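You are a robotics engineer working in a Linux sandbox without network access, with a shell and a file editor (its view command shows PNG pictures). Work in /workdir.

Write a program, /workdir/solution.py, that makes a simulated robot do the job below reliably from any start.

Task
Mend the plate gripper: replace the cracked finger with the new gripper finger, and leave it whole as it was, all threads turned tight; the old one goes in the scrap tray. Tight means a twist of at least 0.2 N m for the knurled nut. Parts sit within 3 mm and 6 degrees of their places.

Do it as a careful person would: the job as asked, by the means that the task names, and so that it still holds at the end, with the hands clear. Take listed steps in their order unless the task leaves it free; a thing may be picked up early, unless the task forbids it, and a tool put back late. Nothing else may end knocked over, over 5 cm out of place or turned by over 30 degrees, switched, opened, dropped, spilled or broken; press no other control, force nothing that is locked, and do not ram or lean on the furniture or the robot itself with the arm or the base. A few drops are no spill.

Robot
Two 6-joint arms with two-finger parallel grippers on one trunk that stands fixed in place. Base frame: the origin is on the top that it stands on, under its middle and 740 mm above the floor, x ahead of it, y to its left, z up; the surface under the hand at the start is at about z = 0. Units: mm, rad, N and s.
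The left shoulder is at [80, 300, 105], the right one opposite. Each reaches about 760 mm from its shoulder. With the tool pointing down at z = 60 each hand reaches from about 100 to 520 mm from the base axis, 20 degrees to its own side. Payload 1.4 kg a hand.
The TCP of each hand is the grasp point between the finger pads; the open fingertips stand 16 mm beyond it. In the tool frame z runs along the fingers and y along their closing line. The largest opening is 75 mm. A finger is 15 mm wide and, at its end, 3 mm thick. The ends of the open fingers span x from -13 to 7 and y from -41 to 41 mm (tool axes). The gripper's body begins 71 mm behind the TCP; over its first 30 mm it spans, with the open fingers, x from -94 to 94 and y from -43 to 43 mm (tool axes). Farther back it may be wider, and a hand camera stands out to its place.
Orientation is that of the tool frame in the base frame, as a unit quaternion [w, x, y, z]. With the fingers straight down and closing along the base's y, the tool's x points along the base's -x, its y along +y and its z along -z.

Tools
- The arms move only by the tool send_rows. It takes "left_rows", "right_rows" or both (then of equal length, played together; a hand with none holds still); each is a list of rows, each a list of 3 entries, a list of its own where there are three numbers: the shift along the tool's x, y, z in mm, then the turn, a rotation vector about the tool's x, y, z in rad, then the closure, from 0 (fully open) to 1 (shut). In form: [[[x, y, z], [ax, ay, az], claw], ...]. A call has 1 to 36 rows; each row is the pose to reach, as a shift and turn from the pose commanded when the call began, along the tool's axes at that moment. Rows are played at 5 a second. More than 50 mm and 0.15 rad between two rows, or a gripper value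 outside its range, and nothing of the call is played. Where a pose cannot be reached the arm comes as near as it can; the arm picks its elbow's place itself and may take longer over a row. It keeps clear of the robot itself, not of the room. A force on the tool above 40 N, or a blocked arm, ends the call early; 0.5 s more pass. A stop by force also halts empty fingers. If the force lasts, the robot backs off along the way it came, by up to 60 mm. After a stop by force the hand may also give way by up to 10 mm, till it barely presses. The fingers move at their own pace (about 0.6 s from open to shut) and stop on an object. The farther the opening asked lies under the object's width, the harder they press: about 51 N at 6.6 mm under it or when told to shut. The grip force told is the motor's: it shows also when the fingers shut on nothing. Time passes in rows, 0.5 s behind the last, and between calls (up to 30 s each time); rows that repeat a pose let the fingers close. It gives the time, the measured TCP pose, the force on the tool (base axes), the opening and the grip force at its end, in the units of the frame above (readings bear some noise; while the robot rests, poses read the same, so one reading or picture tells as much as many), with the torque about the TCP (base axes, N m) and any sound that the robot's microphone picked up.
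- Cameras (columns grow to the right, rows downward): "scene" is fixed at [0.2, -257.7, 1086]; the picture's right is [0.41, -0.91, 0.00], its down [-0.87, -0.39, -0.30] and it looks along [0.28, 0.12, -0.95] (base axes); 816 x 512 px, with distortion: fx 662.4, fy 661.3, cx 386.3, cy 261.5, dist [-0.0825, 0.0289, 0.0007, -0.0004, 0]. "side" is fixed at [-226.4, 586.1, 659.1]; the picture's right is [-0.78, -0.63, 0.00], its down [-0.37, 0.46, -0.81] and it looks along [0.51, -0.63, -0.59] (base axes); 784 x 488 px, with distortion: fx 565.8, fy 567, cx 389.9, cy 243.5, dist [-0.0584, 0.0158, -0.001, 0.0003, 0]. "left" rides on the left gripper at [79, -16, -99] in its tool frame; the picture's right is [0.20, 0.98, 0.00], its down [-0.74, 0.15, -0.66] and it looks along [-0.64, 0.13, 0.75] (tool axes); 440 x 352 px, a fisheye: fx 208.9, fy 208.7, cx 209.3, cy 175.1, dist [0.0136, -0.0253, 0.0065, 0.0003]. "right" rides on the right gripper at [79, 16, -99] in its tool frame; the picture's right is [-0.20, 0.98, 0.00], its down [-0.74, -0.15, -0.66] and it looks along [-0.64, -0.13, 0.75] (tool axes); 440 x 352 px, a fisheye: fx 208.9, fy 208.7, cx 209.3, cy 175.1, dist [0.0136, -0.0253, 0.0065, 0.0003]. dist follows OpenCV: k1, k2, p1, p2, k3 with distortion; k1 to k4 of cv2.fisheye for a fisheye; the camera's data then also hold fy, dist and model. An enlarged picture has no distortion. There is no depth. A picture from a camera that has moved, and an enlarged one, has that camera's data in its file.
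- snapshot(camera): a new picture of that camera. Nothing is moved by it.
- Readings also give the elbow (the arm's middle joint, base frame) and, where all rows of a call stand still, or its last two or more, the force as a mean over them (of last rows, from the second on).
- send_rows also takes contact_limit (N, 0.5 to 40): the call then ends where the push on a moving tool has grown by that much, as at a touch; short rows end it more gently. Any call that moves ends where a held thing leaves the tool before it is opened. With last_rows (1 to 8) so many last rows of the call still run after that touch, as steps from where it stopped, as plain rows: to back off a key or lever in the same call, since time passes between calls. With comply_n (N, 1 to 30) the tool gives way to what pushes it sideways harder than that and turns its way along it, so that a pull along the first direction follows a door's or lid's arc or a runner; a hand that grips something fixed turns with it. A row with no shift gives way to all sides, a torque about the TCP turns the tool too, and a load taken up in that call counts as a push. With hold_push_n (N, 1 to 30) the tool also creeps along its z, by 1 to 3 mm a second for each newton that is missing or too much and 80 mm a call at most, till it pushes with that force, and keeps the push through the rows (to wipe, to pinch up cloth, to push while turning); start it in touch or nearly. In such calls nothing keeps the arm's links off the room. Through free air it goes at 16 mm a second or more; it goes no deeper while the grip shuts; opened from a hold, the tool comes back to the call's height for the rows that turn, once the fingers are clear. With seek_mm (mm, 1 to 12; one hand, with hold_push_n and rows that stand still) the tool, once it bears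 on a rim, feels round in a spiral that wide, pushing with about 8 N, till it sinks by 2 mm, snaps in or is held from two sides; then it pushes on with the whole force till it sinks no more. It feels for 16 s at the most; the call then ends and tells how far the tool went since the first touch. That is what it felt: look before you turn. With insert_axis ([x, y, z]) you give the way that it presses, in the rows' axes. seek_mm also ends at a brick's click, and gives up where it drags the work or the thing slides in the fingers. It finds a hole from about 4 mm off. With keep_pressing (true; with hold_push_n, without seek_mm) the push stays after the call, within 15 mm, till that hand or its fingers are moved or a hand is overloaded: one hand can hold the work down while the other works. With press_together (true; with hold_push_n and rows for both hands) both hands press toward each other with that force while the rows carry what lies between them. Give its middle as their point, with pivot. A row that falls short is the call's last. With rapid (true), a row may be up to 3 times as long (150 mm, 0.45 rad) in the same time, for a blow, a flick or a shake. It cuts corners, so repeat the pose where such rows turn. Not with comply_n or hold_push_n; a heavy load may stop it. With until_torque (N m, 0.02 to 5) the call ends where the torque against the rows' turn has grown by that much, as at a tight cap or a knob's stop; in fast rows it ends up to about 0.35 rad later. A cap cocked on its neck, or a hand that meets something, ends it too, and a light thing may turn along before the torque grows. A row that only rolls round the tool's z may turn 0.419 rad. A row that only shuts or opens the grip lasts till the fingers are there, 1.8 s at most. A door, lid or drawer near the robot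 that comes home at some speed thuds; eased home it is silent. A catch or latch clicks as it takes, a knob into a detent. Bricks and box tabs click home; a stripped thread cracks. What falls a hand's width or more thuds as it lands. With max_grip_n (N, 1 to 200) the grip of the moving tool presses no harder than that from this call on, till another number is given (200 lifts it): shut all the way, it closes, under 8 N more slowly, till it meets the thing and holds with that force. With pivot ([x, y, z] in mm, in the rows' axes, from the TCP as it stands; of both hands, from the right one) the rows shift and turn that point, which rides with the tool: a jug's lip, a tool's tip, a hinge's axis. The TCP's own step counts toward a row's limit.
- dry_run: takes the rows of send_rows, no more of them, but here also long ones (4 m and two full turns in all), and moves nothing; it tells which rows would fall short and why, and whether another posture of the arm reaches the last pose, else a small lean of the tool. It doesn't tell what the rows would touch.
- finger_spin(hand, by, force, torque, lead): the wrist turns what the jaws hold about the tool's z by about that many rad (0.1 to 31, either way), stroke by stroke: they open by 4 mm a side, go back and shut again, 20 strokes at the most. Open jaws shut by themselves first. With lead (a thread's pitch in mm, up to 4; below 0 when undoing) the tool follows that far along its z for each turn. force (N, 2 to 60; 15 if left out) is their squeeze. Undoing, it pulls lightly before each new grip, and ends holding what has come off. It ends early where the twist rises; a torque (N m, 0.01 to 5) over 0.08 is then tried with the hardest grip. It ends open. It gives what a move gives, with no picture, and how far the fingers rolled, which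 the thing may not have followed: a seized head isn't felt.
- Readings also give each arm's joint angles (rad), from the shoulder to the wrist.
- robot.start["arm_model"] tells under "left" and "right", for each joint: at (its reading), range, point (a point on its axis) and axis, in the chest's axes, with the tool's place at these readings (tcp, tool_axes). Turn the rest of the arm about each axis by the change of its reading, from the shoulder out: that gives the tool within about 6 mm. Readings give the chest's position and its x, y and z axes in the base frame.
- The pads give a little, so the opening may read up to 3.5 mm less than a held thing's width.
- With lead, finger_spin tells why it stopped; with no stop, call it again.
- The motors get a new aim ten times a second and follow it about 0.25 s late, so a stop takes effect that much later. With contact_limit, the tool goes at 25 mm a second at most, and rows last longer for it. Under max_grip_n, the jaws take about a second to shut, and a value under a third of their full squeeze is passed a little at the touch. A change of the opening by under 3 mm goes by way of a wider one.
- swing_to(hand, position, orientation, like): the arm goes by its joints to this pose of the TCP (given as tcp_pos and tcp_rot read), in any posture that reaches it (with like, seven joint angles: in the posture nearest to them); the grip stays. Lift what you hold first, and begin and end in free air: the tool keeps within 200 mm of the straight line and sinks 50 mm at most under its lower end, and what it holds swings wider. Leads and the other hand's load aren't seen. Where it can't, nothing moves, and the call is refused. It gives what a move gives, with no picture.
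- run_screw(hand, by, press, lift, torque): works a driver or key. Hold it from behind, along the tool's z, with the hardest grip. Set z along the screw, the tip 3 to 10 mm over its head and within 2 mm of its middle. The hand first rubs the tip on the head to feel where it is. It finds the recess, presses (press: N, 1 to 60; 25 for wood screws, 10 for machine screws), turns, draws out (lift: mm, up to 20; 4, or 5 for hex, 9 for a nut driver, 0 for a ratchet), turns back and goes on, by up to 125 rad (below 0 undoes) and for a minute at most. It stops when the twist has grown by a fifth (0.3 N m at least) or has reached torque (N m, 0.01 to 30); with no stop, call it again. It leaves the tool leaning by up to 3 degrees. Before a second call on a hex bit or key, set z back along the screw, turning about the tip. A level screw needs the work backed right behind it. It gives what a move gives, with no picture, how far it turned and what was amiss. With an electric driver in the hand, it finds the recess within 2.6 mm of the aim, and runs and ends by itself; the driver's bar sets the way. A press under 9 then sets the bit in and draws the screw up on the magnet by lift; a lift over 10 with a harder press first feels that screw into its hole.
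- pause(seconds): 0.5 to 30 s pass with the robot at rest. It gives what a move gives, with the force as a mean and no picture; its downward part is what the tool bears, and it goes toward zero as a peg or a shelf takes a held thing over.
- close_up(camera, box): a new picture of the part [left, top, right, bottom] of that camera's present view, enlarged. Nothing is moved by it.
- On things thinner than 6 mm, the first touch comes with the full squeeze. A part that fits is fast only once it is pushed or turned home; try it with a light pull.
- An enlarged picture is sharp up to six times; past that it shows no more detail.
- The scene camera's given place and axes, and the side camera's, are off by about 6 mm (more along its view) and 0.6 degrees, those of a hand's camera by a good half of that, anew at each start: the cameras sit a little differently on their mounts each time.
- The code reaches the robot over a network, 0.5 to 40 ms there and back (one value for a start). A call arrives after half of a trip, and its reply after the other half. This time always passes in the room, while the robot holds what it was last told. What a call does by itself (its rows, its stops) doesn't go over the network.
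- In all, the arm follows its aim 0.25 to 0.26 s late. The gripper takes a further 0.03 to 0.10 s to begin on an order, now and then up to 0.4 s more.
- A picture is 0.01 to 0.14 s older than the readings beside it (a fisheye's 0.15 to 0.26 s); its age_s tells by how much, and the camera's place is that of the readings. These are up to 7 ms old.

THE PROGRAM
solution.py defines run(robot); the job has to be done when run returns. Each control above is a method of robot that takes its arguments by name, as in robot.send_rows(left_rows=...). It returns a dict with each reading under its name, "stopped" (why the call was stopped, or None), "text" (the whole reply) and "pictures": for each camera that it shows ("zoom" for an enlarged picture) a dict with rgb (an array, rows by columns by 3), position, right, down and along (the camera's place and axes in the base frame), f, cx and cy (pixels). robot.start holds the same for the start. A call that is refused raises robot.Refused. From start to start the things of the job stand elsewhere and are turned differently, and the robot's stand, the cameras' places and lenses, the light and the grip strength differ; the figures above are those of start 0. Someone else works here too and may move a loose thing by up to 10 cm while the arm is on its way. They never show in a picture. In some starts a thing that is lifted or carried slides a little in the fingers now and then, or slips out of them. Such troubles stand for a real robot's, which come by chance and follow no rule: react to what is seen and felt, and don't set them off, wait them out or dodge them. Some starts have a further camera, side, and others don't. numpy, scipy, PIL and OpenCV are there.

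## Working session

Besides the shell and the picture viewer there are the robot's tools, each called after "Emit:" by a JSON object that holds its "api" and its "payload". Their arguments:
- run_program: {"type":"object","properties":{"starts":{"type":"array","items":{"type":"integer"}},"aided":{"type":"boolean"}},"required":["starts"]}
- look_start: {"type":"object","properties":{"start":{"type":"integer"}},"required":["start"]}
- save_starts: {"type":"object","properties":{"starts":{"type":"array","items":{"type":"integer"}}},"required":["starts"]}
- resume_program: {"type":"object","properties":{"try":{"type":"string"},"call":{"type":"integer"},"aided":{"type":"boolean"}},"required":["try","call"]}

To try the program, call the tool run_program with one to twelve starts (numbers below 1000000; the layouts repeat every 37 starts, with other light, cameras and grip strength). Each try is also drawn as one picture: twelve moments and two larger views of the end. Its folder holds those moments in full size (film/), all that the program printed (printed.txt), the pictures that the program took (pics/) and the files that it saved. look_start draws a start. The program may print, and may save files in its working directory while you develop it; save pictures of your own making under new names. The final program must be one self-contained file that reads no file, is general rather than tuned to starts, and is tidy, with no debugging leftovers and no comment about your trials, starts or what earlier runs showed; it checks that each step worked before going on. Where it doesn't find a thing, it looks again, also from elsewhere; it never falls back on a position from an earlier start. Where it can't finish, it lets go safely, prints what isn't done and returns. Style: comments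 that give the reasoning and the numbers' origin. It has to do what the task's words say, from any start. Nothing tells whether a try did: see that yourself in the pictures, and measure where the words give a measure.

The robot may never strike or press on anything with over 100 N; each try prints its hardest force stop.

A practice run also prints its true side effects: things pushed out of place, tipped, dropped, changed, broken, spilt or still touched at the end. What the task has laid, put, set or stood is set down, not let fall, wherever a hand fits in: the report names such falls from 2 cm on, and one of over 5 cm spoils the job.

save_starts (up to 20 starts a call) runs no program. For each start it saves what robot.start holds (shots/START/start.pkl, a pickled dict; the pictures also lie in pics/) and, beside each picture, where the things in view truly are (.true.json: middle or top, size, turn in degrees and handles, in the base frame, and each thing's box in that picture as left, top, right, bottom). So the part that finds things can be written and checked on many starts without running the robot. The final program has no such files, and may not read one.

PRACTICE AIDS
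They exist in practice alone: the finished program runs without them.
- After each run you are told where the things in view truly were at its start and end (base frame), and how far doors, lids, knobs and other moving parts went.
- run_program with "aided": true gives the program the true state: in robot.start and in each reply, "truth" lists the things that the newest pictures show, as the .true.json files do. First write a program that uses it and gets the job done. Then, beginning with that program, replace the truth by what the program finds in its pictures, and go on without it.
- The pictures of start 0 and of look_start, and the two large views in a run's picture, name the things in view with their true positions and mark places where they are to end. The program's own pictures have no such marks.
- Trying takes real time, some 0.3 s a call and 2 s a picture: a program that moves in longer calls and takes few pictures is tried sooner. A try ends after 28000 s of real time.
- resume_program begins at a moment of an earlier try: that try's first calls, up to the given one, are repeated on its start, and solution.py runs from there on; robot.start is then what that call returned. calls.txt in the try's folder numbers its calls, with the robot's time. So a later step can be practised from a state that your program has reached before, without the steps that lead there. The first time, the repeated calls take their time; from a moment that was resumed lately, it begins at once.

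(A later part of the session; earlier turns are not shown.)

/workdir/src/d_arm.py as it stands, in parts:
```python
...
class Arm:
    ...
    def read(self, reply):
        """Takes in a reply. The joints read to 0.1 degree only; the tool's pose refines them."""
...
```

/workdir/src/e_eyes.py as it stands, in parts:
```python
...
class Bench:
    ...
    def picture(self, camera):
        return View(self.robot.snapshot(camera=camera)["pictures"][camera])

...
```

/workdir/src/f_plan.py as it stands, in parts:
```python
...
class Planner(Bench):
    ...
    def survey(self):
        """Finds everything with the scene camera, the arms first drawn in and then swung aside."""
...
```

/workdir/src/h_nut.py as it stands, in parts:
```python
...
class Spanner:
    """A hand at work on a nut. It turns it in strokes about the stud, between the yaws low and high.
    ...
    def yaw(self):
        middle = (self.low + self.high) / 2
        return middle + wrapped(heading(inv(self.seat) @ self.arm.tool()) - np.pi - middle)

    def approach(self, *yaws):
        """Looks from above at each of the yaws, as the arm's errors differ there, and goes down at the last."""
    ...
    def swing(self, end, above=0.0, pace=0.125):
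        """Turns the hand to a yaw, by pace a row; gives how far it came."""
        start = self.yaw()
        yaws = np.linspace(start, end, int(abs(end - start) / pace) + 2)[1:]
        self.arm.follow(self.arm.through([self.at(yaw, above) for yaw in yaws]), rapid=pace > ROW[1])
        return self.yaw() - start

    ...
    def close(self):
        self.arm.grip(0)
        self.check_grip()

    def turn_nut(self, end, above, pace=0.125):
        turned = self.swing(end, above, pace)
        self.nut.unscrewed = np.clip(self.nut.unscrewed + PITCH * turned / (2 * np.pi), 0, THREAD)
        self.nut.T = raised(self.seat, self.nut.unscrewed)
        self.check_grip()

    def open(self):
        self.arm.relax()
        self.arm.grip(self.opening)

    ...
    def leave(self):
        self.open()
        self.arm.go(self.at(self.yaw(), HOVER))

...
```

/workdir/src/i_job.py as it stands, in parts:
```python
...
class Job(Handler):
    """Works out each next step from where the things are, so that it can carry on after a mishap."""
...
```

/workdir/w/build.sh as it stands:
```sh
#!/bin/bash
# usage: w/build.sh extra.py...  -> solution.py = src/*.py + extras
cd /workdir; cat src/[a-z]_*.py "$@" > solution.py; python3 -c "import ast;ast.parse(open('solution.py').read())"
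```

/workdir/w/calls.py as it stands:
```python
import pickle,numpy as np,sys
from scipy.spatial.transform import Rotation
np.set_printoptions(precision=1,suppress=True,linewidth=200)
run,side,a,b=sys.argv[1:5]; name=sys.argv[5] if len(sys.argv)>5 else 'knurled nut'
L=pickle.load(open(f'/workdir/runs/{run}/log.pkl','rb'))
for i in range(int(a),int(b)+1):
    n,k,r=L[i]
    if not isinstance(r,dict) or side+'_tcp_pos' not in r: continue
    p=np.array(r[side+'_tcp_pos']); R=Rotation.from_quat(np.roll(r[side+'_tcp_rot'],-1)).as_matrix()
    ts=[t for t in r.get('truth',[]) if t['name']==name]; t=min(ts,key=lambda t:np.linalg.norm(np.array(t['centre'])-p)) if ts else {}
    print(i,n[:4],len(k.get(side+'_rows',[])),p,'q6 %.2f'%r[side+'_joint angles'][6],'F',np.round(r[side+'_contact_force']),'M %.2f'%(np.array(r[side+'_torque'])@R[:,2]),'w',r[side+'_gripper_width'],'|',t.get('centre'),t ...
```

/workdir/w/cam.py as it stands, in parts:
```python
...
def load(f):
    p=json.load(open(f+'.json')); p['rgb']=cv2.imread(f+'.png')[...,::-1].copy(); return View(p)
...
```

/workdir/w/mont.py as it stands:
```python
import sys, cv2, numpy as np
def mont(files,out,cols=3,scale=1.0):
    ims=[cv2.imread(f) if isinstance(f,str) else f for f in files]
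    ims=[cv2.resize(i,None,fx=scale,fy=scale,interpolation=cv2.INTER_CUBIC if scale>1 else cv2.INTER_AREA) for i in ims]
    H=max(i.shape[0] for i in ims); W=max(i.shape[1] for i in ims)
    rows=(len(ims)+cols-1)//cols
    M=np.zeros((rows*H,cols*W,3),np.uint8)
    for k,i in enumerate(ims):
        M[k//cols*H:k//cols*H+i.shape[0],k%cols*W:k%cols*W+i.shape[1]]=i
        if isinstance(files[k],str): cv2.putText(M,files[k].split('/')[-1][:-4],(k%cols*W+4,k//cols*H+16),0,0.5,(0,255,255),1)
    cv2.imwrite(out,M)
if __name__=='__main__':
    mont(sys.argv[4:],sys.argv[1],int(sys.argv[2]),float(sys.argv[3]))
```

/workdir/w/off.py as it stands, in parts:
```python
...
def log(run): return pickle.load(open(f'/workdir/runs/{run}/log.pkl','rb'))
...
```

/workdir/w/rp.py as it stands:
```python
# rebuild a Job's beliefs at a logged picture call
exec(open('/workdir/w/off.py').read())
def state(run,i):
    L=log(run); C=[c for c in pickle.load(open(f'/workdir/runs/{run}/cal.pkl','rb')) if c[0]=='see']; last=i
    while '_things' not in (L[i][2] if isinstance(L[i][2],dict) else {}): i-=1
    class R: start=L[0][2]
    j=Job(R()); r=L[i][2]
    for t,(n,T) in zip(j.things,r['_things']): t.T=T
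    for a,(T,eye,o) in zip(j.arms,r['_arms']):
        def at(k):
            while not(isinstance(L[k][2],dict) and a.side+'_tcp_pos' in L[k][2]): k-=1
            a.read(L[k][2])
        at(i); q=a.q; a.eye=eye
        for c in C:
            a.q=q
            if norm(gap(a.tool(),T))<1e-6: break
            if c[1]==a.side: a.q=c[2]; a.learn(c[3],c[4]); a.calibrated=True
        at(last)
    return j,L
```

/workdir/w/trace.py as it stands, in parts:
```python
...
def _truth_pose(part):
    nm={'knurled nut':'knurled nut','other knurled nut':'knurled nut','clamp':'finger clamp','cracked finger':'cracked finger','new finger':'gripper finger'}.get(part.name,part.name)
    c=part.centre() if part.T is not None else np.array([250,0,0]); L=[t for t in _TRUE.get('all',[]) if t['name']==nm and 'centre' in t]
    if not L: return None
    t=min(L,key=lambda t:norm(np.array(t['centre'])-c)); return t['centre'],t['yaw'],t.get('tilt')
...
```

```bash
cd /workdir && python3 w/calls.py 040_start58 right 400 410; echo; python3 w/calls.py 040_start58 right 378 392;  echo; for s in 55 59 73; do n=$(wc -l < runs/040_start$s/calls.txt); python3 w/calls.py 040_start$s right $((n-20)) $((n-7)); echo; done; grep -m6 "swing to" runs/040_start58/trace.txt;  grep -m6 "swing to" runs/040_start55/trace.txt
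```

```text
401 send 5 [215.4 -42.2  78.5] q6 -1.64 F [1. 0. 4.] M -0.06 w 44.1 | [218.0, -42.0, 65.0] -90.0   
402 paus 0 [215.5 -42.1  78.4] q6 -1.64 F [2. 0. 3.] M -0.06 w 44.1 | [218.0, -42.0, 65.0] -90.0   
404 send 4 [214.3 -43.7  77.7] q6 -1.49 F [-2. -7. -2.] M -0.10 w 44.1 | [218.0, -42.0, 65.0] -90.0   
405 send 3 [214.4 -43.6  77.6] q6 -1.48 F [-3. -7.  1.] M -0.11 w 25.8 | [218.0, -42.0, 65.0] -90.0   
406 send 3 [213.7 -43.3  77.5] q6 -1.41 F [-0. -7. -0.] M -0.20 w 25.8 | [218.0, -42.0, 65.0] -94.0   
407 send 5 [214.1 -44.2  77.3] q6 -1.11 F [-2. -6. -1.] M -0.23 w 25.7 | [218.0, -42.0, 65.0] -111.0   
408 send 1 [213.7 -44.   77.5] q6 -1.11 F [ 0. -1. -0.] M 0.05 w 25.8 | [218.0, -42.0, 65.0] -112.0   
409 send 3 [213.7 -44.   77.5] q6 -1.11 F [-1. -0. -0.] M 0.01 w 43.5 | [218.0, -42.0, 65.0] -112.0   
410 send 5 [213.8 -41.4 108.6] q6 -1.11 F [-0.  1. -3.] M 0.08 w 43.5 | [218.0, -42.0, 65.0] -112.0   

378 send 8 [ 213.9 -158.9   75. ] q6 -0.76 F [-3. -3.  0.] M -0.16 w 26.1 | [218.0, -158.0, 66.0] 130.0   
379 send 7 [ 213.9 -157.9   74.9] q6 -0.34 F [-4. -4.  0.] M -0.22 w 26.1 | [218.0, -158.0, 65.0] 102.0   
380 send 6 [ 214.5 -156.6   74.7] q6 -0.01 F [-6. -3. -0.] M -0.51 w 26.1 | [218.0, -158.0, 65.0] 80.0   
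381 send 1 [ 213.9 -156.9   75. ] q6 -0.01 F [-1.  0.  0.] M -0.05 w 26.1 | [218.0, -158.0, 65.0] 80.0   
382 send 3 [ 213.7 -156.8   75. ] q6 -0.01 F [-2. -1. -1.] M -0.01 w 43.7 | [218.0, -158.0, 65.0] 80.0   
383 send 8 [ 214.9 -158.7   85.7] q6 -1.55 F [4. 3. 3.] M 0.09 w 43.7 | [218.0, -158.0, 65.0] 80.0   
384 send 4 [ 215.6 -159.2   75.9] q6 -1.57 F [-0.  0.  4.] M 0.04 w 43.7 | [218.0, -158.0, 65.0] 80.0   
385 send 4 [ 214.5 -159.9   75. ] q6 -1.43 F [-3. -4. -2.] M -0.07 w 43.7 | [218.0, -158.0, 65.0] 80.0   
386 send 3 [ 214.9 -159.9   75.3] q6 -1.43 F [-4. -3. -1.] M -0.14 w 25.9 | [218.0, -158.0, 65.0] 80.0   
387 send 3 [ 214.8 -159.7   75.3] q6 -1.38 F [-2. -8. -2.] M -0.51 w 25.9 | [218.0, -158.0, 65.0] 77.0   
388 send 1 [ 214.3 -159.7   75.4] q6 -1.36 F [ 0. -0.  1.] M 0.05 w 25.9 | [218.0, -158.0, 65.0] 76.0   
389 send 3 [ 214.2 -159.8   75.4] q6 -1.36 F [0. 0. 0.] M 0.04 w 44.1 | [218.0, -158.0, 65.0] 76.0   
390 send 5 [ 215.6 -159.3  108. ] q6 -1.36 F [-0.  1. -4.] M 0.06 w 44.1 | [218.0, -158.0, 65.0] 76.0   
391 paus 0 [ 215.6 -159.4  108.2] q6 -1.36 F [ 0.  1. -4.] M 0.06 w 44.1 | [218.0, -158.0, 65.0] 76.0   

415 paus 0 [317.6  16.9  80.7] q6 -1.82 F [0. 0. 3.] M 0.14 w 43.9 | [318.0, 8.0, 65.0] -90.0   
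417 send 4 [315.6  15.5  78.3] q6 -1.77 F [-3. -8. -3.] M -0.11 w 43.9 | [318.0, 8.0, 65.0] -90.0   
418 swin 0 [316.   14.9  78.8] q6 -1.76 F [-0. -2.  0.] M -0.05 w 43.9 | [318.0, 8.0, 65.0] -90.0   
419 send 3 [316.2  14.6  78.8] q6 -1.76 F [-0. -2.  0.] M -0.04 w 25.6 | [318.0, 8.0, 65.0] -90.0   
420 send 3 [315.8  14.6  78.6] q6 -1.76 F [-2. -8. -1.] M -0.21 w 25.6 | [318.0, 8.0, 65.0] -90.0   
422 send 5 [317.9  14.1  78.2] q6 -1.40 F [-4. -9. -0.] M -0.39 w 25.7 | [318.0, 8.0, 65.0] -111.0   
423 send 3 [317.8  14.2  78.5] q6 -1.36 F [ 1. -2. -0.] M -0.43 w 25.6 | [318.0, 8.0, 65.0] -113.0   
424 send 1 [316.9  14.6  78.1] q6 -1.35 F [-5. -7. -1.] M -0.19 w 25.6 | [318.0, 8.0, 65.0] -113.0   
425 send 3 [317.   14.7  78.2] q6 -1.36 F [-1.  1. -1.] M -0.03 w 43.7 | [318.0, 8.0, 65.0] -113.0   
426 send 5 [320.5  18.6 105.2] q6 -1.35 F [-4. -4. -5.] M -0.06 w 43.7 | [318.0, 8.0, 65.0] -113.0   
427 swin 0 [320.5  18.1 105.1] q6 -1.36 F [-2. -2. -1.] M -0.02 w 43.7 | [318.0, 8.0, 65.0] -113.0   
428 send 6 [321.   19.4 112.4] q6 -1.36 F [-5. -8. -4.] M 0.02 w 43.7 | [318.0, 8.0, 65.0] -113.0   

414 paus 0 [276.4  -8.2  97.6] q6 -1.77 F [-3. -6. -3.] M 0.07 w 43.6 | [268.0, 8.0, 65.0] -90.0   
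417 send 6 [276.2  -8.2  73.6] q6 -1.77 F [ 0. -2.  3.] M 0.10 w 43.6 | [268.0, 8.0, 65.0] -90.0   
418 paus 0 [275.6  -7.7  72.2] q6 -1.77 F [-0. -1.  1.] M 0.04 w 43.6 | [268.0, 8.0, 65.0] -90.0   
420 send 4 [276.4  -6.9  73.9] q6 -1.63 F [-3. -7. -2.] M -0.10 w 43.6 | [268.0, 8.0, 65.0] -90.0   
421 send 3 [275.6  -8.9  73.7] q6 -1.62 F [-3. -9. -0.] M -0.13 w 26.1 | [268.0, 8.0, 65.0] -90.0   
422 send 3 [277.2  -9.4  73.8] q6 -1.54 F [-4. -7. -0.] M -0.24 w 26.1 | [268.0, 8.0, 65.0] -94.0   
423 send 5 [277.   -9.7  75. ] q6 -1.26 F [-3. -7.  0.] M -0.43 w 26.1 | [268.0, 8.0, 65.0] -111.0   
424 send 1 [276.2  -9.5  75.1] q6 -1.26 F [-1. -3.  0.] M -0.05 w 26.1 | [268.0, 8.0, 65.0] -111.0   
425 send 3 [276.4  -9.5  75.1] q6 -1.26 F [-1. -2. -2.] M -0.02 w 43.7 | [268.0, 8.0, 65.0] -111.0   
426 send 5 [276.2  -6.7 101.9] q6 -1.26 F [ 2. -1. -3.] M -0.12 w 43.7 | [268.0, 8.0, 65.0] -111.0   

414 send 5 [212.3  19.8  83.1] q6 -1.71 F [1. 0. 4.] M 0.05 w 43.4 | [218.0, 8.0, 65.0] -90.0   
415 paus 0 [212.3  19.9  83. ] q6 -1.71 F [ 1. -0.  4.] M 0.05 w 43.4 | [218.0, 8.0, 65.0] -90.0   
417 send 4 [211.1  19.2  81.8] q6 -1.56 F [-1. -8. -2.] M -0.08 w 43.4 | [218.0, 8.0, 65.0] -90.0   
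418 send 3 [211.3  19.1  81.9] q6 -1.55 F [-2. -7.  0.] M -0.16 w 25.3 | [218.0, 8.0, 65.0] -90.0   
419 send 3 [211.2  18.8  81.7] q6 -1.47 F [-1. -9. -0.] M -0.17 w 25.3 | [218.0, 8.0, 65.0] -95.0   
420 send 5 [212.4  17.5  81.2] q6 -1.20 F [-2. -8.  0.] M -0.40 w 25.3 | [218.0, 8.0, 65.0] -111.0   
421 send 1 [212.2  17.8  81.4] q6 -1.19 F [-1. -0.  1.] M -0.05 w 25.3 | [218.0, 8.0, 65.0] -111.0   
422 send 3 [212.2  17.8  81.4] q6 -1.19 F [-1.  1.  1.] M 0.03 w 44.5 | [218.0, 8.0, 65.0] -111.0   
423 send 5 [211.3  19.7 107.5] q6 -1.19 F [ 0. -1. -3.] M -0.09 w 44.5 | [218.0, 8.0, 65.0] -111.0   
424 send 6 [213.7  18.5 135.9] q6 -1.20 F [-3. -5. -4.] M 0.05 w 44.5 | [218.0, 8.0, 65.0] -111.0   
425 send 36 [ 298.4 -437.8  162.5] q6 -0.52 F [ 7. -2.  4.] M -0.08 w 44.5 | [218.0, -108.0, 65.0] 76.0   

    swing to 2.57: yaw 2.56 h 0.0 dz 2.3 M 0.10 w 25.3
    swing to 2.57: yaw 2.54 h 0.6 dz 2.0 M 0.10 w 25.9
    swing to 2.57: yaw 2.55 h 1.2 dz 2.1 M 0.10 w 25.3
    swing to 2.57: yaw 2.55 h 1.9 dz 2.3 M 0.09 w 25.5
    swing to 2.57: yaw 2.55 h 2.5 dz 2.0 M 0.12 w 25.6
    swing to 2.57: yaw 2.55 h 3.1 dz 2.2 M 0.09 w 25.3
    swing to 2.55: yaw 2.52 h 0.0 dz 1.6 M 0.12 w 25.3
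    swing to 2.55: yaw 2.52 h 0.6 dz 1.4 M 0.10 w 26.0
    swing to 2.55: yaw 2.52 h 1.2 dz 1.3 M 0.11 w 25.3
    swing to 2.55: yaw 2.52 h 1.8 dz 1.7 M 0.11 w 25.9
    swing to 2.55: yaw 2.52 h 2.5 dz 1.4 M 0.12 w 25.4
    swing to 2.55: yaw 2.52 h 3.1 dz 1.9 M 0.14 w 25.1
```

```bash
cd /workdir && cat > w/x33.py <<'EOF'

def run(robot):
    j=Job(robot); j.survey()
    for nut in (j.other_nut,j.nut):
        s=Spanner(j,nut); s.approach(s.high); s.swing(s.high-0.15); f=s.arm.torque; s.close()
        print('NUT',nut.name,'friction %.2f'%f)
        for k in range(9):
            s.turn_nut(s.yaw()-0.1,0)
            m=s.arm.torque; s.arm.read(j.robot.pause(seconds=1.0)); j.picture('scene')
            print('STEP yaw %.2f felt %.2f later %.2f'%(s.yaw(),f-m,f-s.arm.torque),_truth_pose(nut))
            if f-m>0.5: break
        s.leave()
EOF
w/build.sh w/x33.py w/devhook.py w/trace.py
```

```text
(no output)
```

Emit:
{"api": "run_program", "payload": {"starts": [58,3,59], "aided": true}}

```text
start 58: the program ran to its end; ended at 200 s after 107 calls; force stops 0; side effects: none; picture: runs/041_start58/film.png
truly, at the start (base frame, mm): gripper finger middle [157.0, -42.0, 42.0], turned 90.0 degrees; finger clamp middle [207.0, -42.0, 52.0], turned -90.0 degrees; gripper finger middle [312.0, -261.0, 23.0], turned -103.0 degrees; finger clamp middle [207.0, -158.0, 52.0], turned -90.0 degrees; knurled nut middle [218.0, -42.0, 65.0], turned -90.0 degrees; knurled nut middle [218.0, -158.0, 65.0], turned -90.0 degrees; cracked finger middle [157.0, -158.0, 42.0], turned -90.0 degrees; scrap top [191.0, 141.0, 4.0], turned -60.0 degrees; leaflet middle [529.0, -362.0, 133.0], turned -92.0 degrees; spares rest middle [314.0, -261.0, 9.0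], turned -103.0 degrees; scrap tray middle [191.0, 141.0, 15.0], turned -60.0 degrees
truly, at the end (base frame, mm): gripper finger middle [157.0, -42.0, 42.0], turned 90.0 degrees; finger clamp middle [207.0, -42.0, 52.0], turned -90.0 degrees; gripper finger middle [312.0, -261.0, 23.0], turned -103.0 degrees; finger clamp middle [207.0, -158.0, 52.0], turned -90.0 degrees; knurled nut middle [218.0, -42.0, 65.0], turned -125.0 degrees; knurled nut middle [218.0, -158.0, 65.0], turned -126.0 degrees; cracked finger middle [157.0, -158.0, 42.0], turned -90.0 degrees; scrap top [191.0, 141.0, 4.0], turned -60.0 degrees; spares rest middle [314.0, -261.0, 9.0], turned -103.0 degrees; scrap tray middle [191.0, 141.0, 15.0], turned -60.0 degrees; leaflet middle [529.0, -362.0, 133.0], turned -92.0 degrees
STEP yaw 1.72 felt 0.48 later 0.34 ([218.0, -158.0, 65.0], -126.0, 0)

start 3: the program ran to its end; ended at 128 s after 103 calls; force stops 0; side effects: none; picture: runs/041_start3/film.png
truly, at the start (base frame, mm): gripper finger middle [379.0, 34.0, 42.0], turned -135.0 degrees; finger clamp middle [343.0, 70.0, 52.0], turned 45.0 degrees; gripper finger middle [576.0, 91.0, 23.0], turned 43.0 degrees; finger clamp middle [425.0, 152.0, 52.0], turned 45.0 degrees; knurled nut middle [335.0, 78.0, 65.0], turned 45.0 degrees; knurled nut middle [417.0, 160.0, 65.0], turned 45.0 degrees; cracked finger middle [461.0, 116.0, 42.0], turned 45.0 degrees; scrap top [218.0, 27.0, 4.0], turned 62.0 degrees; leaflet middle [453.0, 511.0, 133.0], turned 32.0 degrees; spares rest middle [575.0, 92.0, 9.0], turned 43.0 degrees; scrap tray middle [218.0, 27.0, 15.0], turned 62.0 degrees
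truly, at the end (base frame, mm): gripper finger middle [379.0, 34.0, 42.0], turned -135.0 degrees; finger clamp middle [343.0, 70.0, 52.0], turned 45.0 degrees; gripper finger middle [576.0, 91.0, 23.0], turned 43.0 degrees; finger clamp middle [425.0, 152.0, 52.0], turned 45.0 degrees; knurled nut middle [335.0, 78.0, 65.0], turned 9.0 degrees; knurled nut middle [417.0, 160.0, 65.0], turned 8.0 degrees; cracked finger middle [461.0, 116.0, 42.0], turned 45.0 degrees; scrap top [218.0, 27.0, 4.0], turned 62.0 degrees; spares rest middle [575.0, 92.0, 9.0], turned 43.0 degrees; scrap tray middle [218.0, 27.0, 15.0], turned 62.0 degrees; leaflet middle [453.0, 511.0, 133.0], turned 32.0 degrees
STEP yaw -1.63 felt 0.51 later 0.38 ([417.0, 160.0, 65.0], 8.0, 0)

start 59: the program ran to its end; ended at 142 s after 101 calls; force stops 0; side effects: none; picture: runs/041_start59/film.png
truly, at the start (base frame, mm): gripper finger middle [207.0, 8.0, 42.0], turned 90.0 degrees; finger clamp middle [257.0, 8.0, 52.0], turned -90.0 degrees; gripper finger middle [275.0, -216.0, 23.0], turned -90.0 degrees; finger clamp middle [257.0, -108.0, 52.0], turned -90.0 degrees; knurled nut middle [268.0, 8.0, 65.0], turned -90.0 degrees; knurled nut middle [268.0, -108.0, 65.0], turned -90.0 degrees; cracked finger middle [207.0, -108.0, 42.0], turned -90.0 degrees; scrap top [242.0, 148.0, 4.0], turned -76.0 degrees; leaflet middle [528.0, -241.0, 133.0], turned -102.0 degrees; spares rest middle [276.0, -216.0, 9.0], turned -90.0 degrees; scrap tray middle [242.0, 148.0, 15.0], turned -76.0 degrees
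truly, at the end (base frame, mm): gripper finger middle [207.0, 8.0, 42.0], turned 90.0 degrees; finger clamp middle [257.0, 8.0, 52.0], turned -90.0 degrees; gripper finger middle [275.0, -216.0, 23.0], turned -90.0 degrees; finger clamp middle [257.0, -108.0, 52.0], turned -90.0 degrees; knurled nut middle [268.0, 8.0, 65.0], turned -124.0 degrees; knurled nut middle [268.0, -108.0, 65.0], turned -127.0 degrees; cracked finger middle [207.0, -108.0, 42.0], turned -90.0 degrees; scrap top [242.0, 148.0, 4.0], turned -76.0 degrees; spares rest middle [276.0, -216.0, 9.0], turned -90.0 degrees; scrap tray middle [242.0, 148.0, 15.0], turned -76.0 degrees; leaflet middle [528.0, -241.0, 133.0], turned -102.0 degrees
STEP yaw 1.90 felt 0.58 later 0.41 ([268.0, -108.0, 65.0], -126.0, 0)
```

```bash
cd /workdir && for s in 58 3 59; do echo == $s; grep -E "^NUT|^STEP" runs/041_start$s/trace.txt; done
```

```text
== 58
NUT other knurled nut friction -0.06
STEP yaw 2.63 felt 0.16 later 0.13 ([218.0, -42.0, 65.0], -95.0, 0)
STEP yaw 2.55 felt 0.20 later 0.13 ([218.0, -42.0, 65.0], -100.0, 0)
STEP yaw 2.46 felt 0.21 later 0.18 ([218.0, -42.0, 65.0], -105.0, 0)
STEP yaw 2.38 felt 0.32 later 0.16 ([218.0, -42.0, 65.0], -110.0, 0)
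STEP yaw 2.30 felt 0.34 later 0.26 ([218.0, -42.0, 65.0], -114.0, 0)
STEP yaw 2.23 felt 0.37 later 0.28 ([218.0, -42.0, 65.0], -118.0, 0)
STEP yaw 2.17 felt 0.45 later 0.39 ([218.0, -42.0, 65.0], -121.0, 0)
STEP yaw 2.11 felt 0.53 later 0.42 ([218.0, -42.0, 65.0], -124.0, 0)
NUT knurled nut friction -0.10
STEP yaw 2.32 felt 0.15 later 0.11 ([218.0, -158.0, 65.0], -96.0, 0)
STEP yaw 2.22 felt 0.16 later 0.12 ([218.0, -158.0, 65.0], -101.0, 0)
STEP yaw 2.13 felt 0.20 later 0.15 ([218.0, -158.0, 65.0], -105.0, 0)
STEP yaw 2.05 felt 0.25 later 0.22 ([218.0, -158.0, 65.0], -110.0, 0)
STEP yaw 1.97 felt 0.28 later 0.22 ([218.0, -158.0, 65.0], -114.0, 0)
STEP yaw 1.90 felt 0.35 later 0.29 ([218.0, -158.0, 65.0], -117.0, 0)
STEP yaw 1.83 felt 0.43 later 0.28 ([218.0, -158.0, 65.0], -120.0, 0)
STEP yaw 1.77 felt 0.45 later 0.28 ([218.0, -158.0, 65.0], -123.0, 0)
STEP yaw 1.72 felt 0.48 later 0.34 ([218.0, -158.0, 65.0], -126.0, 0)
== 3
NUT other knurled nut friction -0.09
STEP yaw -1.35 felt 0.13 later 0.05 ([335.0, 78.0, 65.0], 41.0, 0)
STEP yaw -1.43 felt 0.13 later 0.09 ([335.0, 78.0, 65.0], 36.0, 0)
STEP yaw -1.52 felt 0.24 later 0.17 ([335.0, 78.0, 65.0], 31.0, 0)
STEP yaw -1.60 felt 0.22 later 0.18 ([335.0, 78.0, 65.0], 27.0, 0)
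STEP yaw -1.68 felt 0.33 later 0.17 ([335.0, 78.0, 65.0], 23.0, 0)
STEP yaw -1.74 felt 0.39 later 0.34 ([335.0, 78.0, 65.0], 19.0, 0)
STEP yaw -1.81 felt 0.42 later 0.28 ([335.0, 78.0, 65.0], 15.0, 0)
STEP yaw -1.87 felt 0.43 later 0.29 ([335.0, 78.0, 65.0], 12.0, 0)
STEP yaw -1.93 felt 0.44 later 0.35 ([335.0, 78.0, 65.0], 10.0, 0)
NUT knurled nut friction -0.07
STEP yaw -1.06 felt 0.16 later 0.11 ([417.0, 160.0, 65.0], 40.0, 0)
STEP yaw -1.15 felt 0.22 later 0.11 ([417.0, 160.0, 65.0], 35.0, 0)
STEP yaw -1.22 felt 0.22 later 0.15 ([417.0, 160.0, 65.0], 30.0, 0)
STEP yaw -1.31 felt 0.31 later 0.17 ([417.0, 160.0, 65.0], 25.0, 0)
STEP yaw -1.39 felt 0.34 later 0.28 ([417.0, 160.0, 65.0], 21.0, 0)
STEP yaw -1.46 felt 0.35 later 0.22 ([417.0, 160.0, 65.0], 17.0, 0)
STEP yaw -1.52 felt 0.48 later 0.45 ([417.0, 160.0, 65.0], 14.0, 0)
STEP yaw -1.57 felt 0.47 later 0.38 ([417.0, 160.0, 65.0], 11.0, 0)
STEP yaw -1.63 felt 0.51 later 0.38 ([417.0, 160.0, 65.0], 8.0, 0)
== 59
NUT other knurled nut friction -0.11
STEP yaw 2.68 felt 0.11 later 0.07 ([268.0, 8.0, 65.0], -96.0, 0)
STEP yaw 2.60 felt 0.22 later 0.10 ([268.0, 8.0, 65.0], -100.0, 0)
STEP yaw 2.52 felt 0.24 later 0.16 ([268.0, 8.0, 65.0], -105.0, 0)
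STEP yaw 2.45 felt 0.25 later 0.21 ([268.0, 8.0, 65.0], -109.0, 0)
STEP yaw 2.36 felt 0.31 later 0.15 ([268.0, 8.0, 65.0], -114.0, 0)
STEP yaw 2.30 felt 0.39 later 0.30 ([268.0, 8.0, 65.0], -117.0, 0)
STEP yaw 2.24 felt 0.44 later 0.36 ([268.0, 8.0, 65.0], -121.0, 0)
STEP yaw 2.18 felt 0.52 later 0.37 ([268.0, 8.0, 65.0], -124.0, 0)
NUT knurled nut friction -0.07
STEP yaw 2.48 felt 0.15 later 0.07 ([268.0, -108.0, 65.0], -95.0, 0)
STEP yaw 2.39 felt 0.21 later 0.12 ([268.0, -108.0, 65.0], -100.0, 0)
STEP yaw 2.30 felt 0.26 later 0.13 ([268.0, -108.0, 65.0], -105.0, 0)
STEP yaw 2.23 felt 0.29 later 0.20 ([268.0, -108.0, 65.0], -109.0, 0)
STEP yaw 2.15 felt 0.35 later 0.26 ([268.0, -108.0, 65.0], -113.0, 0)
STEP yaw 2.07 felt 0.39 later 0.25 ([268.0, -108.0, 65.0], -117.0, 0)
STEP yaw 2.01 felt 0.46 later 0.31 ([268.0, -108.0, 65.0], -121.0, 0)
STEP yaw 1.95 felt 0.48 later 0.43 ([268.0, -108.0, 65.0], -124.0, 0)
STEP yaw 1.90 felt 0.58 later 0.41 ([268.0, -108.0, 65.0], -126.0, 0)
```

```bash
cd /workdir && python3 w/calls.py 040_start58 right 220 245 "finger clamp"; grep -n -A40 "put_on clamp" runs/040_start58/trace.txt | grep -v "stops so far: 1, the hardest at 40 N'\])" | head -40 | cut -c1-220; python3 - <<'EOF'
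import pickle,numpy as np
np.set_printoptions(precision=2,suppress=True)
L=pickle.load(open('/workdir/runs/040_start58/log.pkl','rb'))
for i in (230,234):
    n,k,r=L[i]; print(i,n); 
    for row in k.get('right_rows',[]): print(np.round(row[0],1),np.round(row[1],3))
    print(r['text'][:900])
EOF
```

```text
221 send 19 [ 200.6 -156.3  101.1] q6 0.72 F [4. 2. 2.] M -0.07 w 25.1 | [204.0, -159.0, 88.0] -91.0 2  
222 paus 0 [ 200.5 -156.3  101.1] q6 0.72 F [5. 1. 2.] M -0.07 w 25.1 | [204.0, -159.0, 88.0] -91.0 2  
225 send 5 [ 203.3 -155.7   90.4] q6 0.72 F [ 1. -1.  2.] M 0.06 w 25.1 | [206.0, -159.0, 78.0] -91.0 2  
226 paus 0 [ 203.3 -155.7   90.3] q6 0.72 F [-1. -0.  2.] M 0.06 w 25.1 | [206.0, -159.0, 78.0] -91.0 2  
229 send 3 [ 205.6 -155.4   90.1] q6 0.72 F [6. 3. 2.] M 0.04 w 25.1 | [208.0, -159.0, 77.0] -91.0 1  
230 send 5 [ 203.5 -154.2   77.3] q6 0.72 F [ 1. -0.  3.] M 0.02 w 25.1 | [207.0, -158.0, 65.0] -91.0 2  
231 paus 0 [ 203.4 -154.1   77.2] q6 0.72 F [ 1. -1.  2.] M 0.03 w 25.1 | [207.0, -158.0, 65.0] -91.0 2  
234 send 7 [ 203.5 -154.1   64.7] q6 0.72 F [ 0. -0.  1.] M -0.03 w 25.1 | [207.0, -158.0, 52.0] -91.0 1 row 7  force on t
235 swin 0 [ 203.5 -154.2   64.8] q6 0.72 F [ 1. -0.  1.] M 0.02 w 25.1 | [207.0, -158.0, 52.0] -91.0 1  
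236 paus 0 [ 203.5 -154.2   64.8] q6 0.72 F [ 0. -1.  0.] M -0.04 w 25.1 | [207.0, -158.0, 52.0] -91.0 1  
239 send 1 [ 203.5 -154.2   64.8] q6 0.72 F [ 1. -1.  0.] M 0.01 w 25.1 | [207.0, -158.0, 52.0] -91.0 1  
240 send 3 [ 203.6 -154.3   64.8] q6 0.72 F [ 0.  1. -0.] M 0.00 w 42.8 | [207.0, -158.0, 52.0] -91.0   
241 send 5 [ 203.9 -154.9   96.5] q6 0.72 F [ 0.  0. -4.] M 0.01 w 42.8 | [207.0, -158.0, 52.0] -91.0   
242 paus 0 [ 203.6 -155.1   96.7] q6 0.72 F [-1. -1. -3.] M 0.05 w 42.8 | [207.0, -158.0, 52.0] -91.0   
245 send 3 [ 204.  -155.2   96.9] q6 0.72 F [-0.  0. -4.] M 0.03 w 42.8 | [207.0, -158.0, 52.0] -91.0   
96:> put_on clamp t=400.2
97-  plan clamp  0.00: ('right', 'final', array([ 225., -166.,   47.]), 0, 'grip', array([-11. ,   0. ,  16.2,   0. ,   3.1,   0. ]))
98-> pick right clamp  t=400.2
99-   fit063 [212] measure clamp 0.93/122 d [ 0.7  0.1 -0.5] [ 0.2  0.  -0. ]
100-   fit064 [220] measure clamp 0.88/112 d [0.8 0.  0.1] [ 0.6 -0.7  0.1]
101-> insert right clamp  t=416.6
102-   fit065 [224] locate  0.83/618 d [-1.1 -0.  -0.1] [-0.4  0.3  0.1]
103-   fit066 [224] measure clamp 0.88/112 d [ 0.2 -0.1 -0.4] [-0.3 -0.  -0. ]
104-   fit067 [228] locate  0.81/549 d [ 1.   0.3 -0.4] [-0.2 -0.1  0.2]
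105-   fit068 [228] measure clamp 0.80/102 d [-0.2  0.1  0.2] [0.  0.2 0.1]
106-   fit069 [233] locate  0.81/558 d [-0.7  0.8 -0.1] [ 0.1  0.2 -0. ]
107-   fit070 [233] measure clamp 0.76/97 d [ 0.  -0.  -0.1] [0.  0.1 0.2]
108-   fit071 [233] measure clamp 0.78/98 d [ 0.2 -0.  -0.3] [ 0.1 -0.1  0.2]
109-  lower right clamp  70.00 63.00 66.50: (True, 't', 430.6, array([-0.49, -0.08, 12.72, -0.  ,  0.01,  0.  ]), ([207.0, -158.0, 65.0], -91.0, 2))
110-   [234] ('send_rows', 434.3, ['stops so far: 1, the hardest at 40 N', 'stopped in row 7 (right hand): the force on the tool passed its limit at 40 N (the readings are from after the stop); the commanded pose is now 
113-   fit072 [238] locate  0.76/530 d [ 0.3 -0.4  0.3] [-0.  -0.1 -0. ]
114-   fit073 [238] measure clamp 0.90/89 d [-0.2 -0.1  0.7] [-0.5 -0.8 -0.6]
115-  lower right clamp  56.00 42.30 50.30: (True, 't', 436.0, array([-0.75,  0.01,  1.  , -0.01, -0.01, -0.01]), ([207.0, -158.0, 52.0], -91.0, 1))
120-   fit074 [244] locate  0.81/704 d [ 0.2 -0.6  0.6] [-0.4  0.1 -0.1]
121-   fit075 [244] measure clamp 0.88/98 d [-0.5 -0.1  0.9] [ 0.1 -0.7 -0.6]
122-  seated clamp 0.00: (np.True_, array([-0.53, -0.14,  0.85,  0.  , -0.01, -0.01]), ([207.0, -158.0, 52.0], -91.0, 0))
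123-> put_on knurled nut t=441.3
124-  plan knurled nut  0.00: ('right', 'final', array([ 225., -166.,   57.]), 0, 'grip', array([ 0. ,  0. , 18.5, -2.2,  2.2,  0. ]))
125-> pick right knurled nut  t=441.3
129-   fit076 [249] locate  0.62/341 d [-2.4  3.9 -0.6] [ 0.3 -0.3 -0.6]
130-   fit077 [249] measure knurled nut 0.67/69 d [ 1.8  2.3 -0.1] [-0.  -0.4 -1.1]
230 send_rows
[2.3 3.  6.1] [0.   0.04 0.01]
[2.9 3.  9.4] [0.   0.04 0.01]
[ 3.5  3.1 12.7] [0.   0.04 0.01]
[ 4.1  3.1 16. ] [0.01 0.05 0.01]
[ 4.1  3.1 16. ] [0.01 0.05 0.01]
clock: 429.6
left_tcp_pos: [93.1, 517.6, 125.2]
left_tcp_rot: [-0.012, -0.651, 0.759, 0.0]
left_contact_force: [0.5, 0.3, 0.6]
left_torque: [-0.01, 0.0, -0.02]
left_gripper_width: 75.0
left_grip_force: 0.0
left_joint angles: [-1.41, -0.012, 0.0, 1.841, 1.332, 1.587, 0.009]
left_elbow: [62.9, 315.0, 370.2]
right_tcp_pos: [203.5, -154.2, 77.3]
right_tcp_rot: [-0.007, 0.038, 0.999, 0.002]
right_contact_force: [1.1, -0.1, 3.2]
right_torque: [-0.07, 0.01, -0.02]
right_gripper_width: 25.1
right_grip_force: 52.2
right_joint angles: [0.642, -0.113, 0.0, 2.126, 1.136, 1.559, 0.717]
right_elbow: [53.2, -306.6, 369.0]
right joints allow a turn about the tool's z of: [1.396, -2.967]
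chest position: [0.0, 0.1, 105.1]
chest axes: [[1.0, 0.0, 0.0], [0.0, 1.0, 0.0], [0.0, 0.0, 1.0]]
234 send_rows
[-2.1 -2.4  3.6] [ 0.02 -0.    0.01]
[-2.1 -2.5  7.2] [ 0.02 -0.01  0.01]
[-2.1 -2.5 10.7] [ 0.02 -0.01  0.01]
[-2.2 -2.5 14.3] [ 0.02 -0.01  0.01]
[-2.2 -2.6 17.8] [ 0.02 -0.01  0.01]
[-2.2 -2.6 21.4] [ 0.02 -0.02  0.01]
[-2.2 -2.6 21.4] [ 0.02 -0.02  0.01]
clock: 434.3
left_tcp_pos: [93.1, 517.4, 125.2]
left_tcp_rot: [-0.012, -0.651, 0.759, 0.0]
left_contact_force: [0.2, -0.5, 0.0]
left_torque: [0.01, 0.01, -0.01]
left_gripper_width: 75.0
left_grip_force: 0.0
left_joint angles: [-1.41, -0.012, 0.0, 1.841, 1.332, 1.587, 0.009]
left_elbow: [62.9, 315.0, 370.2]
right_tcp_pos: [203.5, -154.1, 64.7]
right_tcp_rot: [-0.002, 0.04, 0.999, 0.005]
right_contact_force: [0.0, -0.5, 1.2]
right_torque: [0.04, -0.18, 0.03]
right_gripper_width: 25.1
right_grip_force: 51.9
right_joint angles: [0.642, -0.112, 0.0, 2.175, 1.079, 1.56, 0.721]
right_elbow: [53.2, -306.6, 369.0]
right joints allow a turn about the tool's z of: [1.222, -2.967]
chest position: [0.0, 0.1, 105.1]
chest axes: [[1.0, 0.0, 0.0], [0.0, 1.0, 0.0], [0.0, 0.0, 1.0]]
stops so far: 1, the hardest at 40 N
stopped in row 7 (right hand): the force on the tool passed its limit at 40 N (the read
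```

```bash
cd /workdir && python3 - <<'EOF'
import json
for s in (0,24):
    for t in json.load(open(f'shots/{s}/pics/000_scene.true.json'))['things']:
        if 'rest' in t['name']: print(t)
EOF
cat w/off.py; grep -h "spares rest" runs/040_start*/trace.txt | awk '{print $1,$2,$3,$6}' | tr '\n' ';' | cut -c1-1500; grep -n "spares rest" runs/040_start58/trace.txt
```

```text
{'name': 'spares rest', 'centre': [262.0, -191.0, 9.0], 'size': [60.0, 150.0, 17.0], 'yaw': -122.0, 'tilt': 0, 'foot_top_z': [0.0, 17.0], 'box': [368, 273, 458, 349]}
{'name': 'spares rest', 'centre': [201.0, -123.0, 9.0], 'size': [60.0, 150.0, 17.0], 'yaw': -91.0, 'tilt': 0, 'foot_top_z': [0.0, 17.0], 'box': [378, 254, 421, 325]}
import glob,pickle,sys,json
sys.path.insert(0,'/workdir/w')
for f in sorted(glob.glob('/workdir/src/[a-z]_*.py')): exec(open(f).read())
np.set_printoptions(linewidth=200,suppress=True,precision=2)
from mont import mont
def log(run): return pickle.load(open(f'/workdir/runs/{run}/log.pkl','rb'))
def view_of(L,i): return View(list(L[i][2]['pictures'].values())[0])
def draw(view,pts,scale=2,im=None,col=(0,255,0),r=12):
    if im is None: im=cv2.resize(view.rgb[...,::-1],None,fx=scale,fy=scale,interpolation=cv2.INTER_CUBIC)
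    for p in view.pixels(pts):
        if abs(p).max()<5000: cv2.circle(im,tuple(np.round(((p+.5)*scale-.5)*16).astype(int)),r,col,-1,cv2.LINE_AA,4)
    return im
def overlay(fit,scale=2):
    ims=[];k=0
    for o in fit.outlines:
        P=apply(fit.T,o.points); g=fit.good[k:k+len(P)]; k+=len(P)
        ims.append(draw(o.view,P[~g],scale,draw(o.view,P[g],scale),(255,0,255)))
    return ims
def shot(s):
    st=pickle.load(open(f'/workdir/shots/{s}/start.pkl','rb'))
    return st
fit004 [14] hunt 0.79/158;fit094 [326] confirm 0.90/180;fit098 [331] confirm 0.90/180;fit102 [336] confirm 0.90/180;fit004 [13] hunt 0.64/147;fit113 [485] confirm 0.53/126;fit004 [14] hunt 0.58/148;fit005 [15] hunt 0.26/43;fit102 [438] confirm 0.64/164;fit004 [14] hunt 0.82/132;fit111 [454] confirm 0.88/140;fit004 [14] hunt 0.64/107;fit107 [436] confirm 0.80/133;fit007 [18] hunt 0.51/101;fit008 [19] hunt 0.30/11;fit009 [20] hunt 0.09/9;fit103 [416] confirm 0.64/128;fit004 [14] hunt 0.73/193;fit101 [432] confirm 0.87/231;fit004 [14] hunt 0.50/103;fit005 [15] hunt 0.17/28;fit006 [16] hunt 0.18/30;fit007 [20] hunt 0.50/103;fit008 [21] hunt 0.17/29;fit009 [22] hunt 0.28/47;fit010 [26] hunt 0.50/103;fit011 [27] hunt 0.24/39;fit012 [28] hunt 0.04/4;fit013 [29] hunt 0.13/14;fit004 [14] hunt 0.75/187;fit102 [454] confirm 0.77/190;fit004 [14] hunt 0.77/149;fit028 [143] confirm 0.91/142;fit069 [232] confirm 0.89/173;fit122 [478] confirm 0.89/173;fit004 [14] hunt 0.62/103;fit102 [457] confirm 0.81/133;fit004 [14] hunt 0.52/100;fit101 [431] confirm 0.84/128;
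8:   fit007 [18] hunt spares rest 0.51/101 d [0. 0. 0.] [0. 0. 0.]
9:   fit008 [19] hunt spares rest 0.30/11 d [0. 0. 0.] [0. 0. 0.]
10:   fit009 [20] hunt spares rest 0.09/9 d [0. 0. 0.] [0. 0. 0.]
346:   fit103 [416] confirm spares rest 0.64/128 d [ 0.  -0.1 -0.4] [-0.2 -0.5 -0. ]
```

```bash
cd /workdir && cat > w/t43.py <<'EOF'
exec(open('/workdir/w/rp.py').read())
ims=[]
for run,i in (('040_start58',416),('040_start40',485),('040_start43',438),('040_start73',431),('040_start59',432),('040_start48',454)):
    L=log(run); p=list(L[i][2]['pictures'].values())[0]
    im=p['rgb'][...,::-1]; print(im.shape,p['f'])
    s=600/max(im.shape[:2]); im=cv2.resize(im,None,fx=s,fy=s,interpolation=cv2.INTER_CUBIC)
    c=np.zeros((600,600,3),np.uint8); c[:im.shape[0],:im.shape[1]]=im; ims.append(c)
cv2.imwrite('/workdir/w/o.png',np.vstack([np.hstack(ims[:3]),np.hstack(ims[3:])]))
EOF
python3 w/t43.py
```

```text
(510, 816, 3) 2629.3
(510, 816, 3) 3361.5
(510, 816, 3) 3175.1
(510, 816, 3) 2546.4
(510, 816, 3) 3427.9
(510, 816, 3) 2190.7
```

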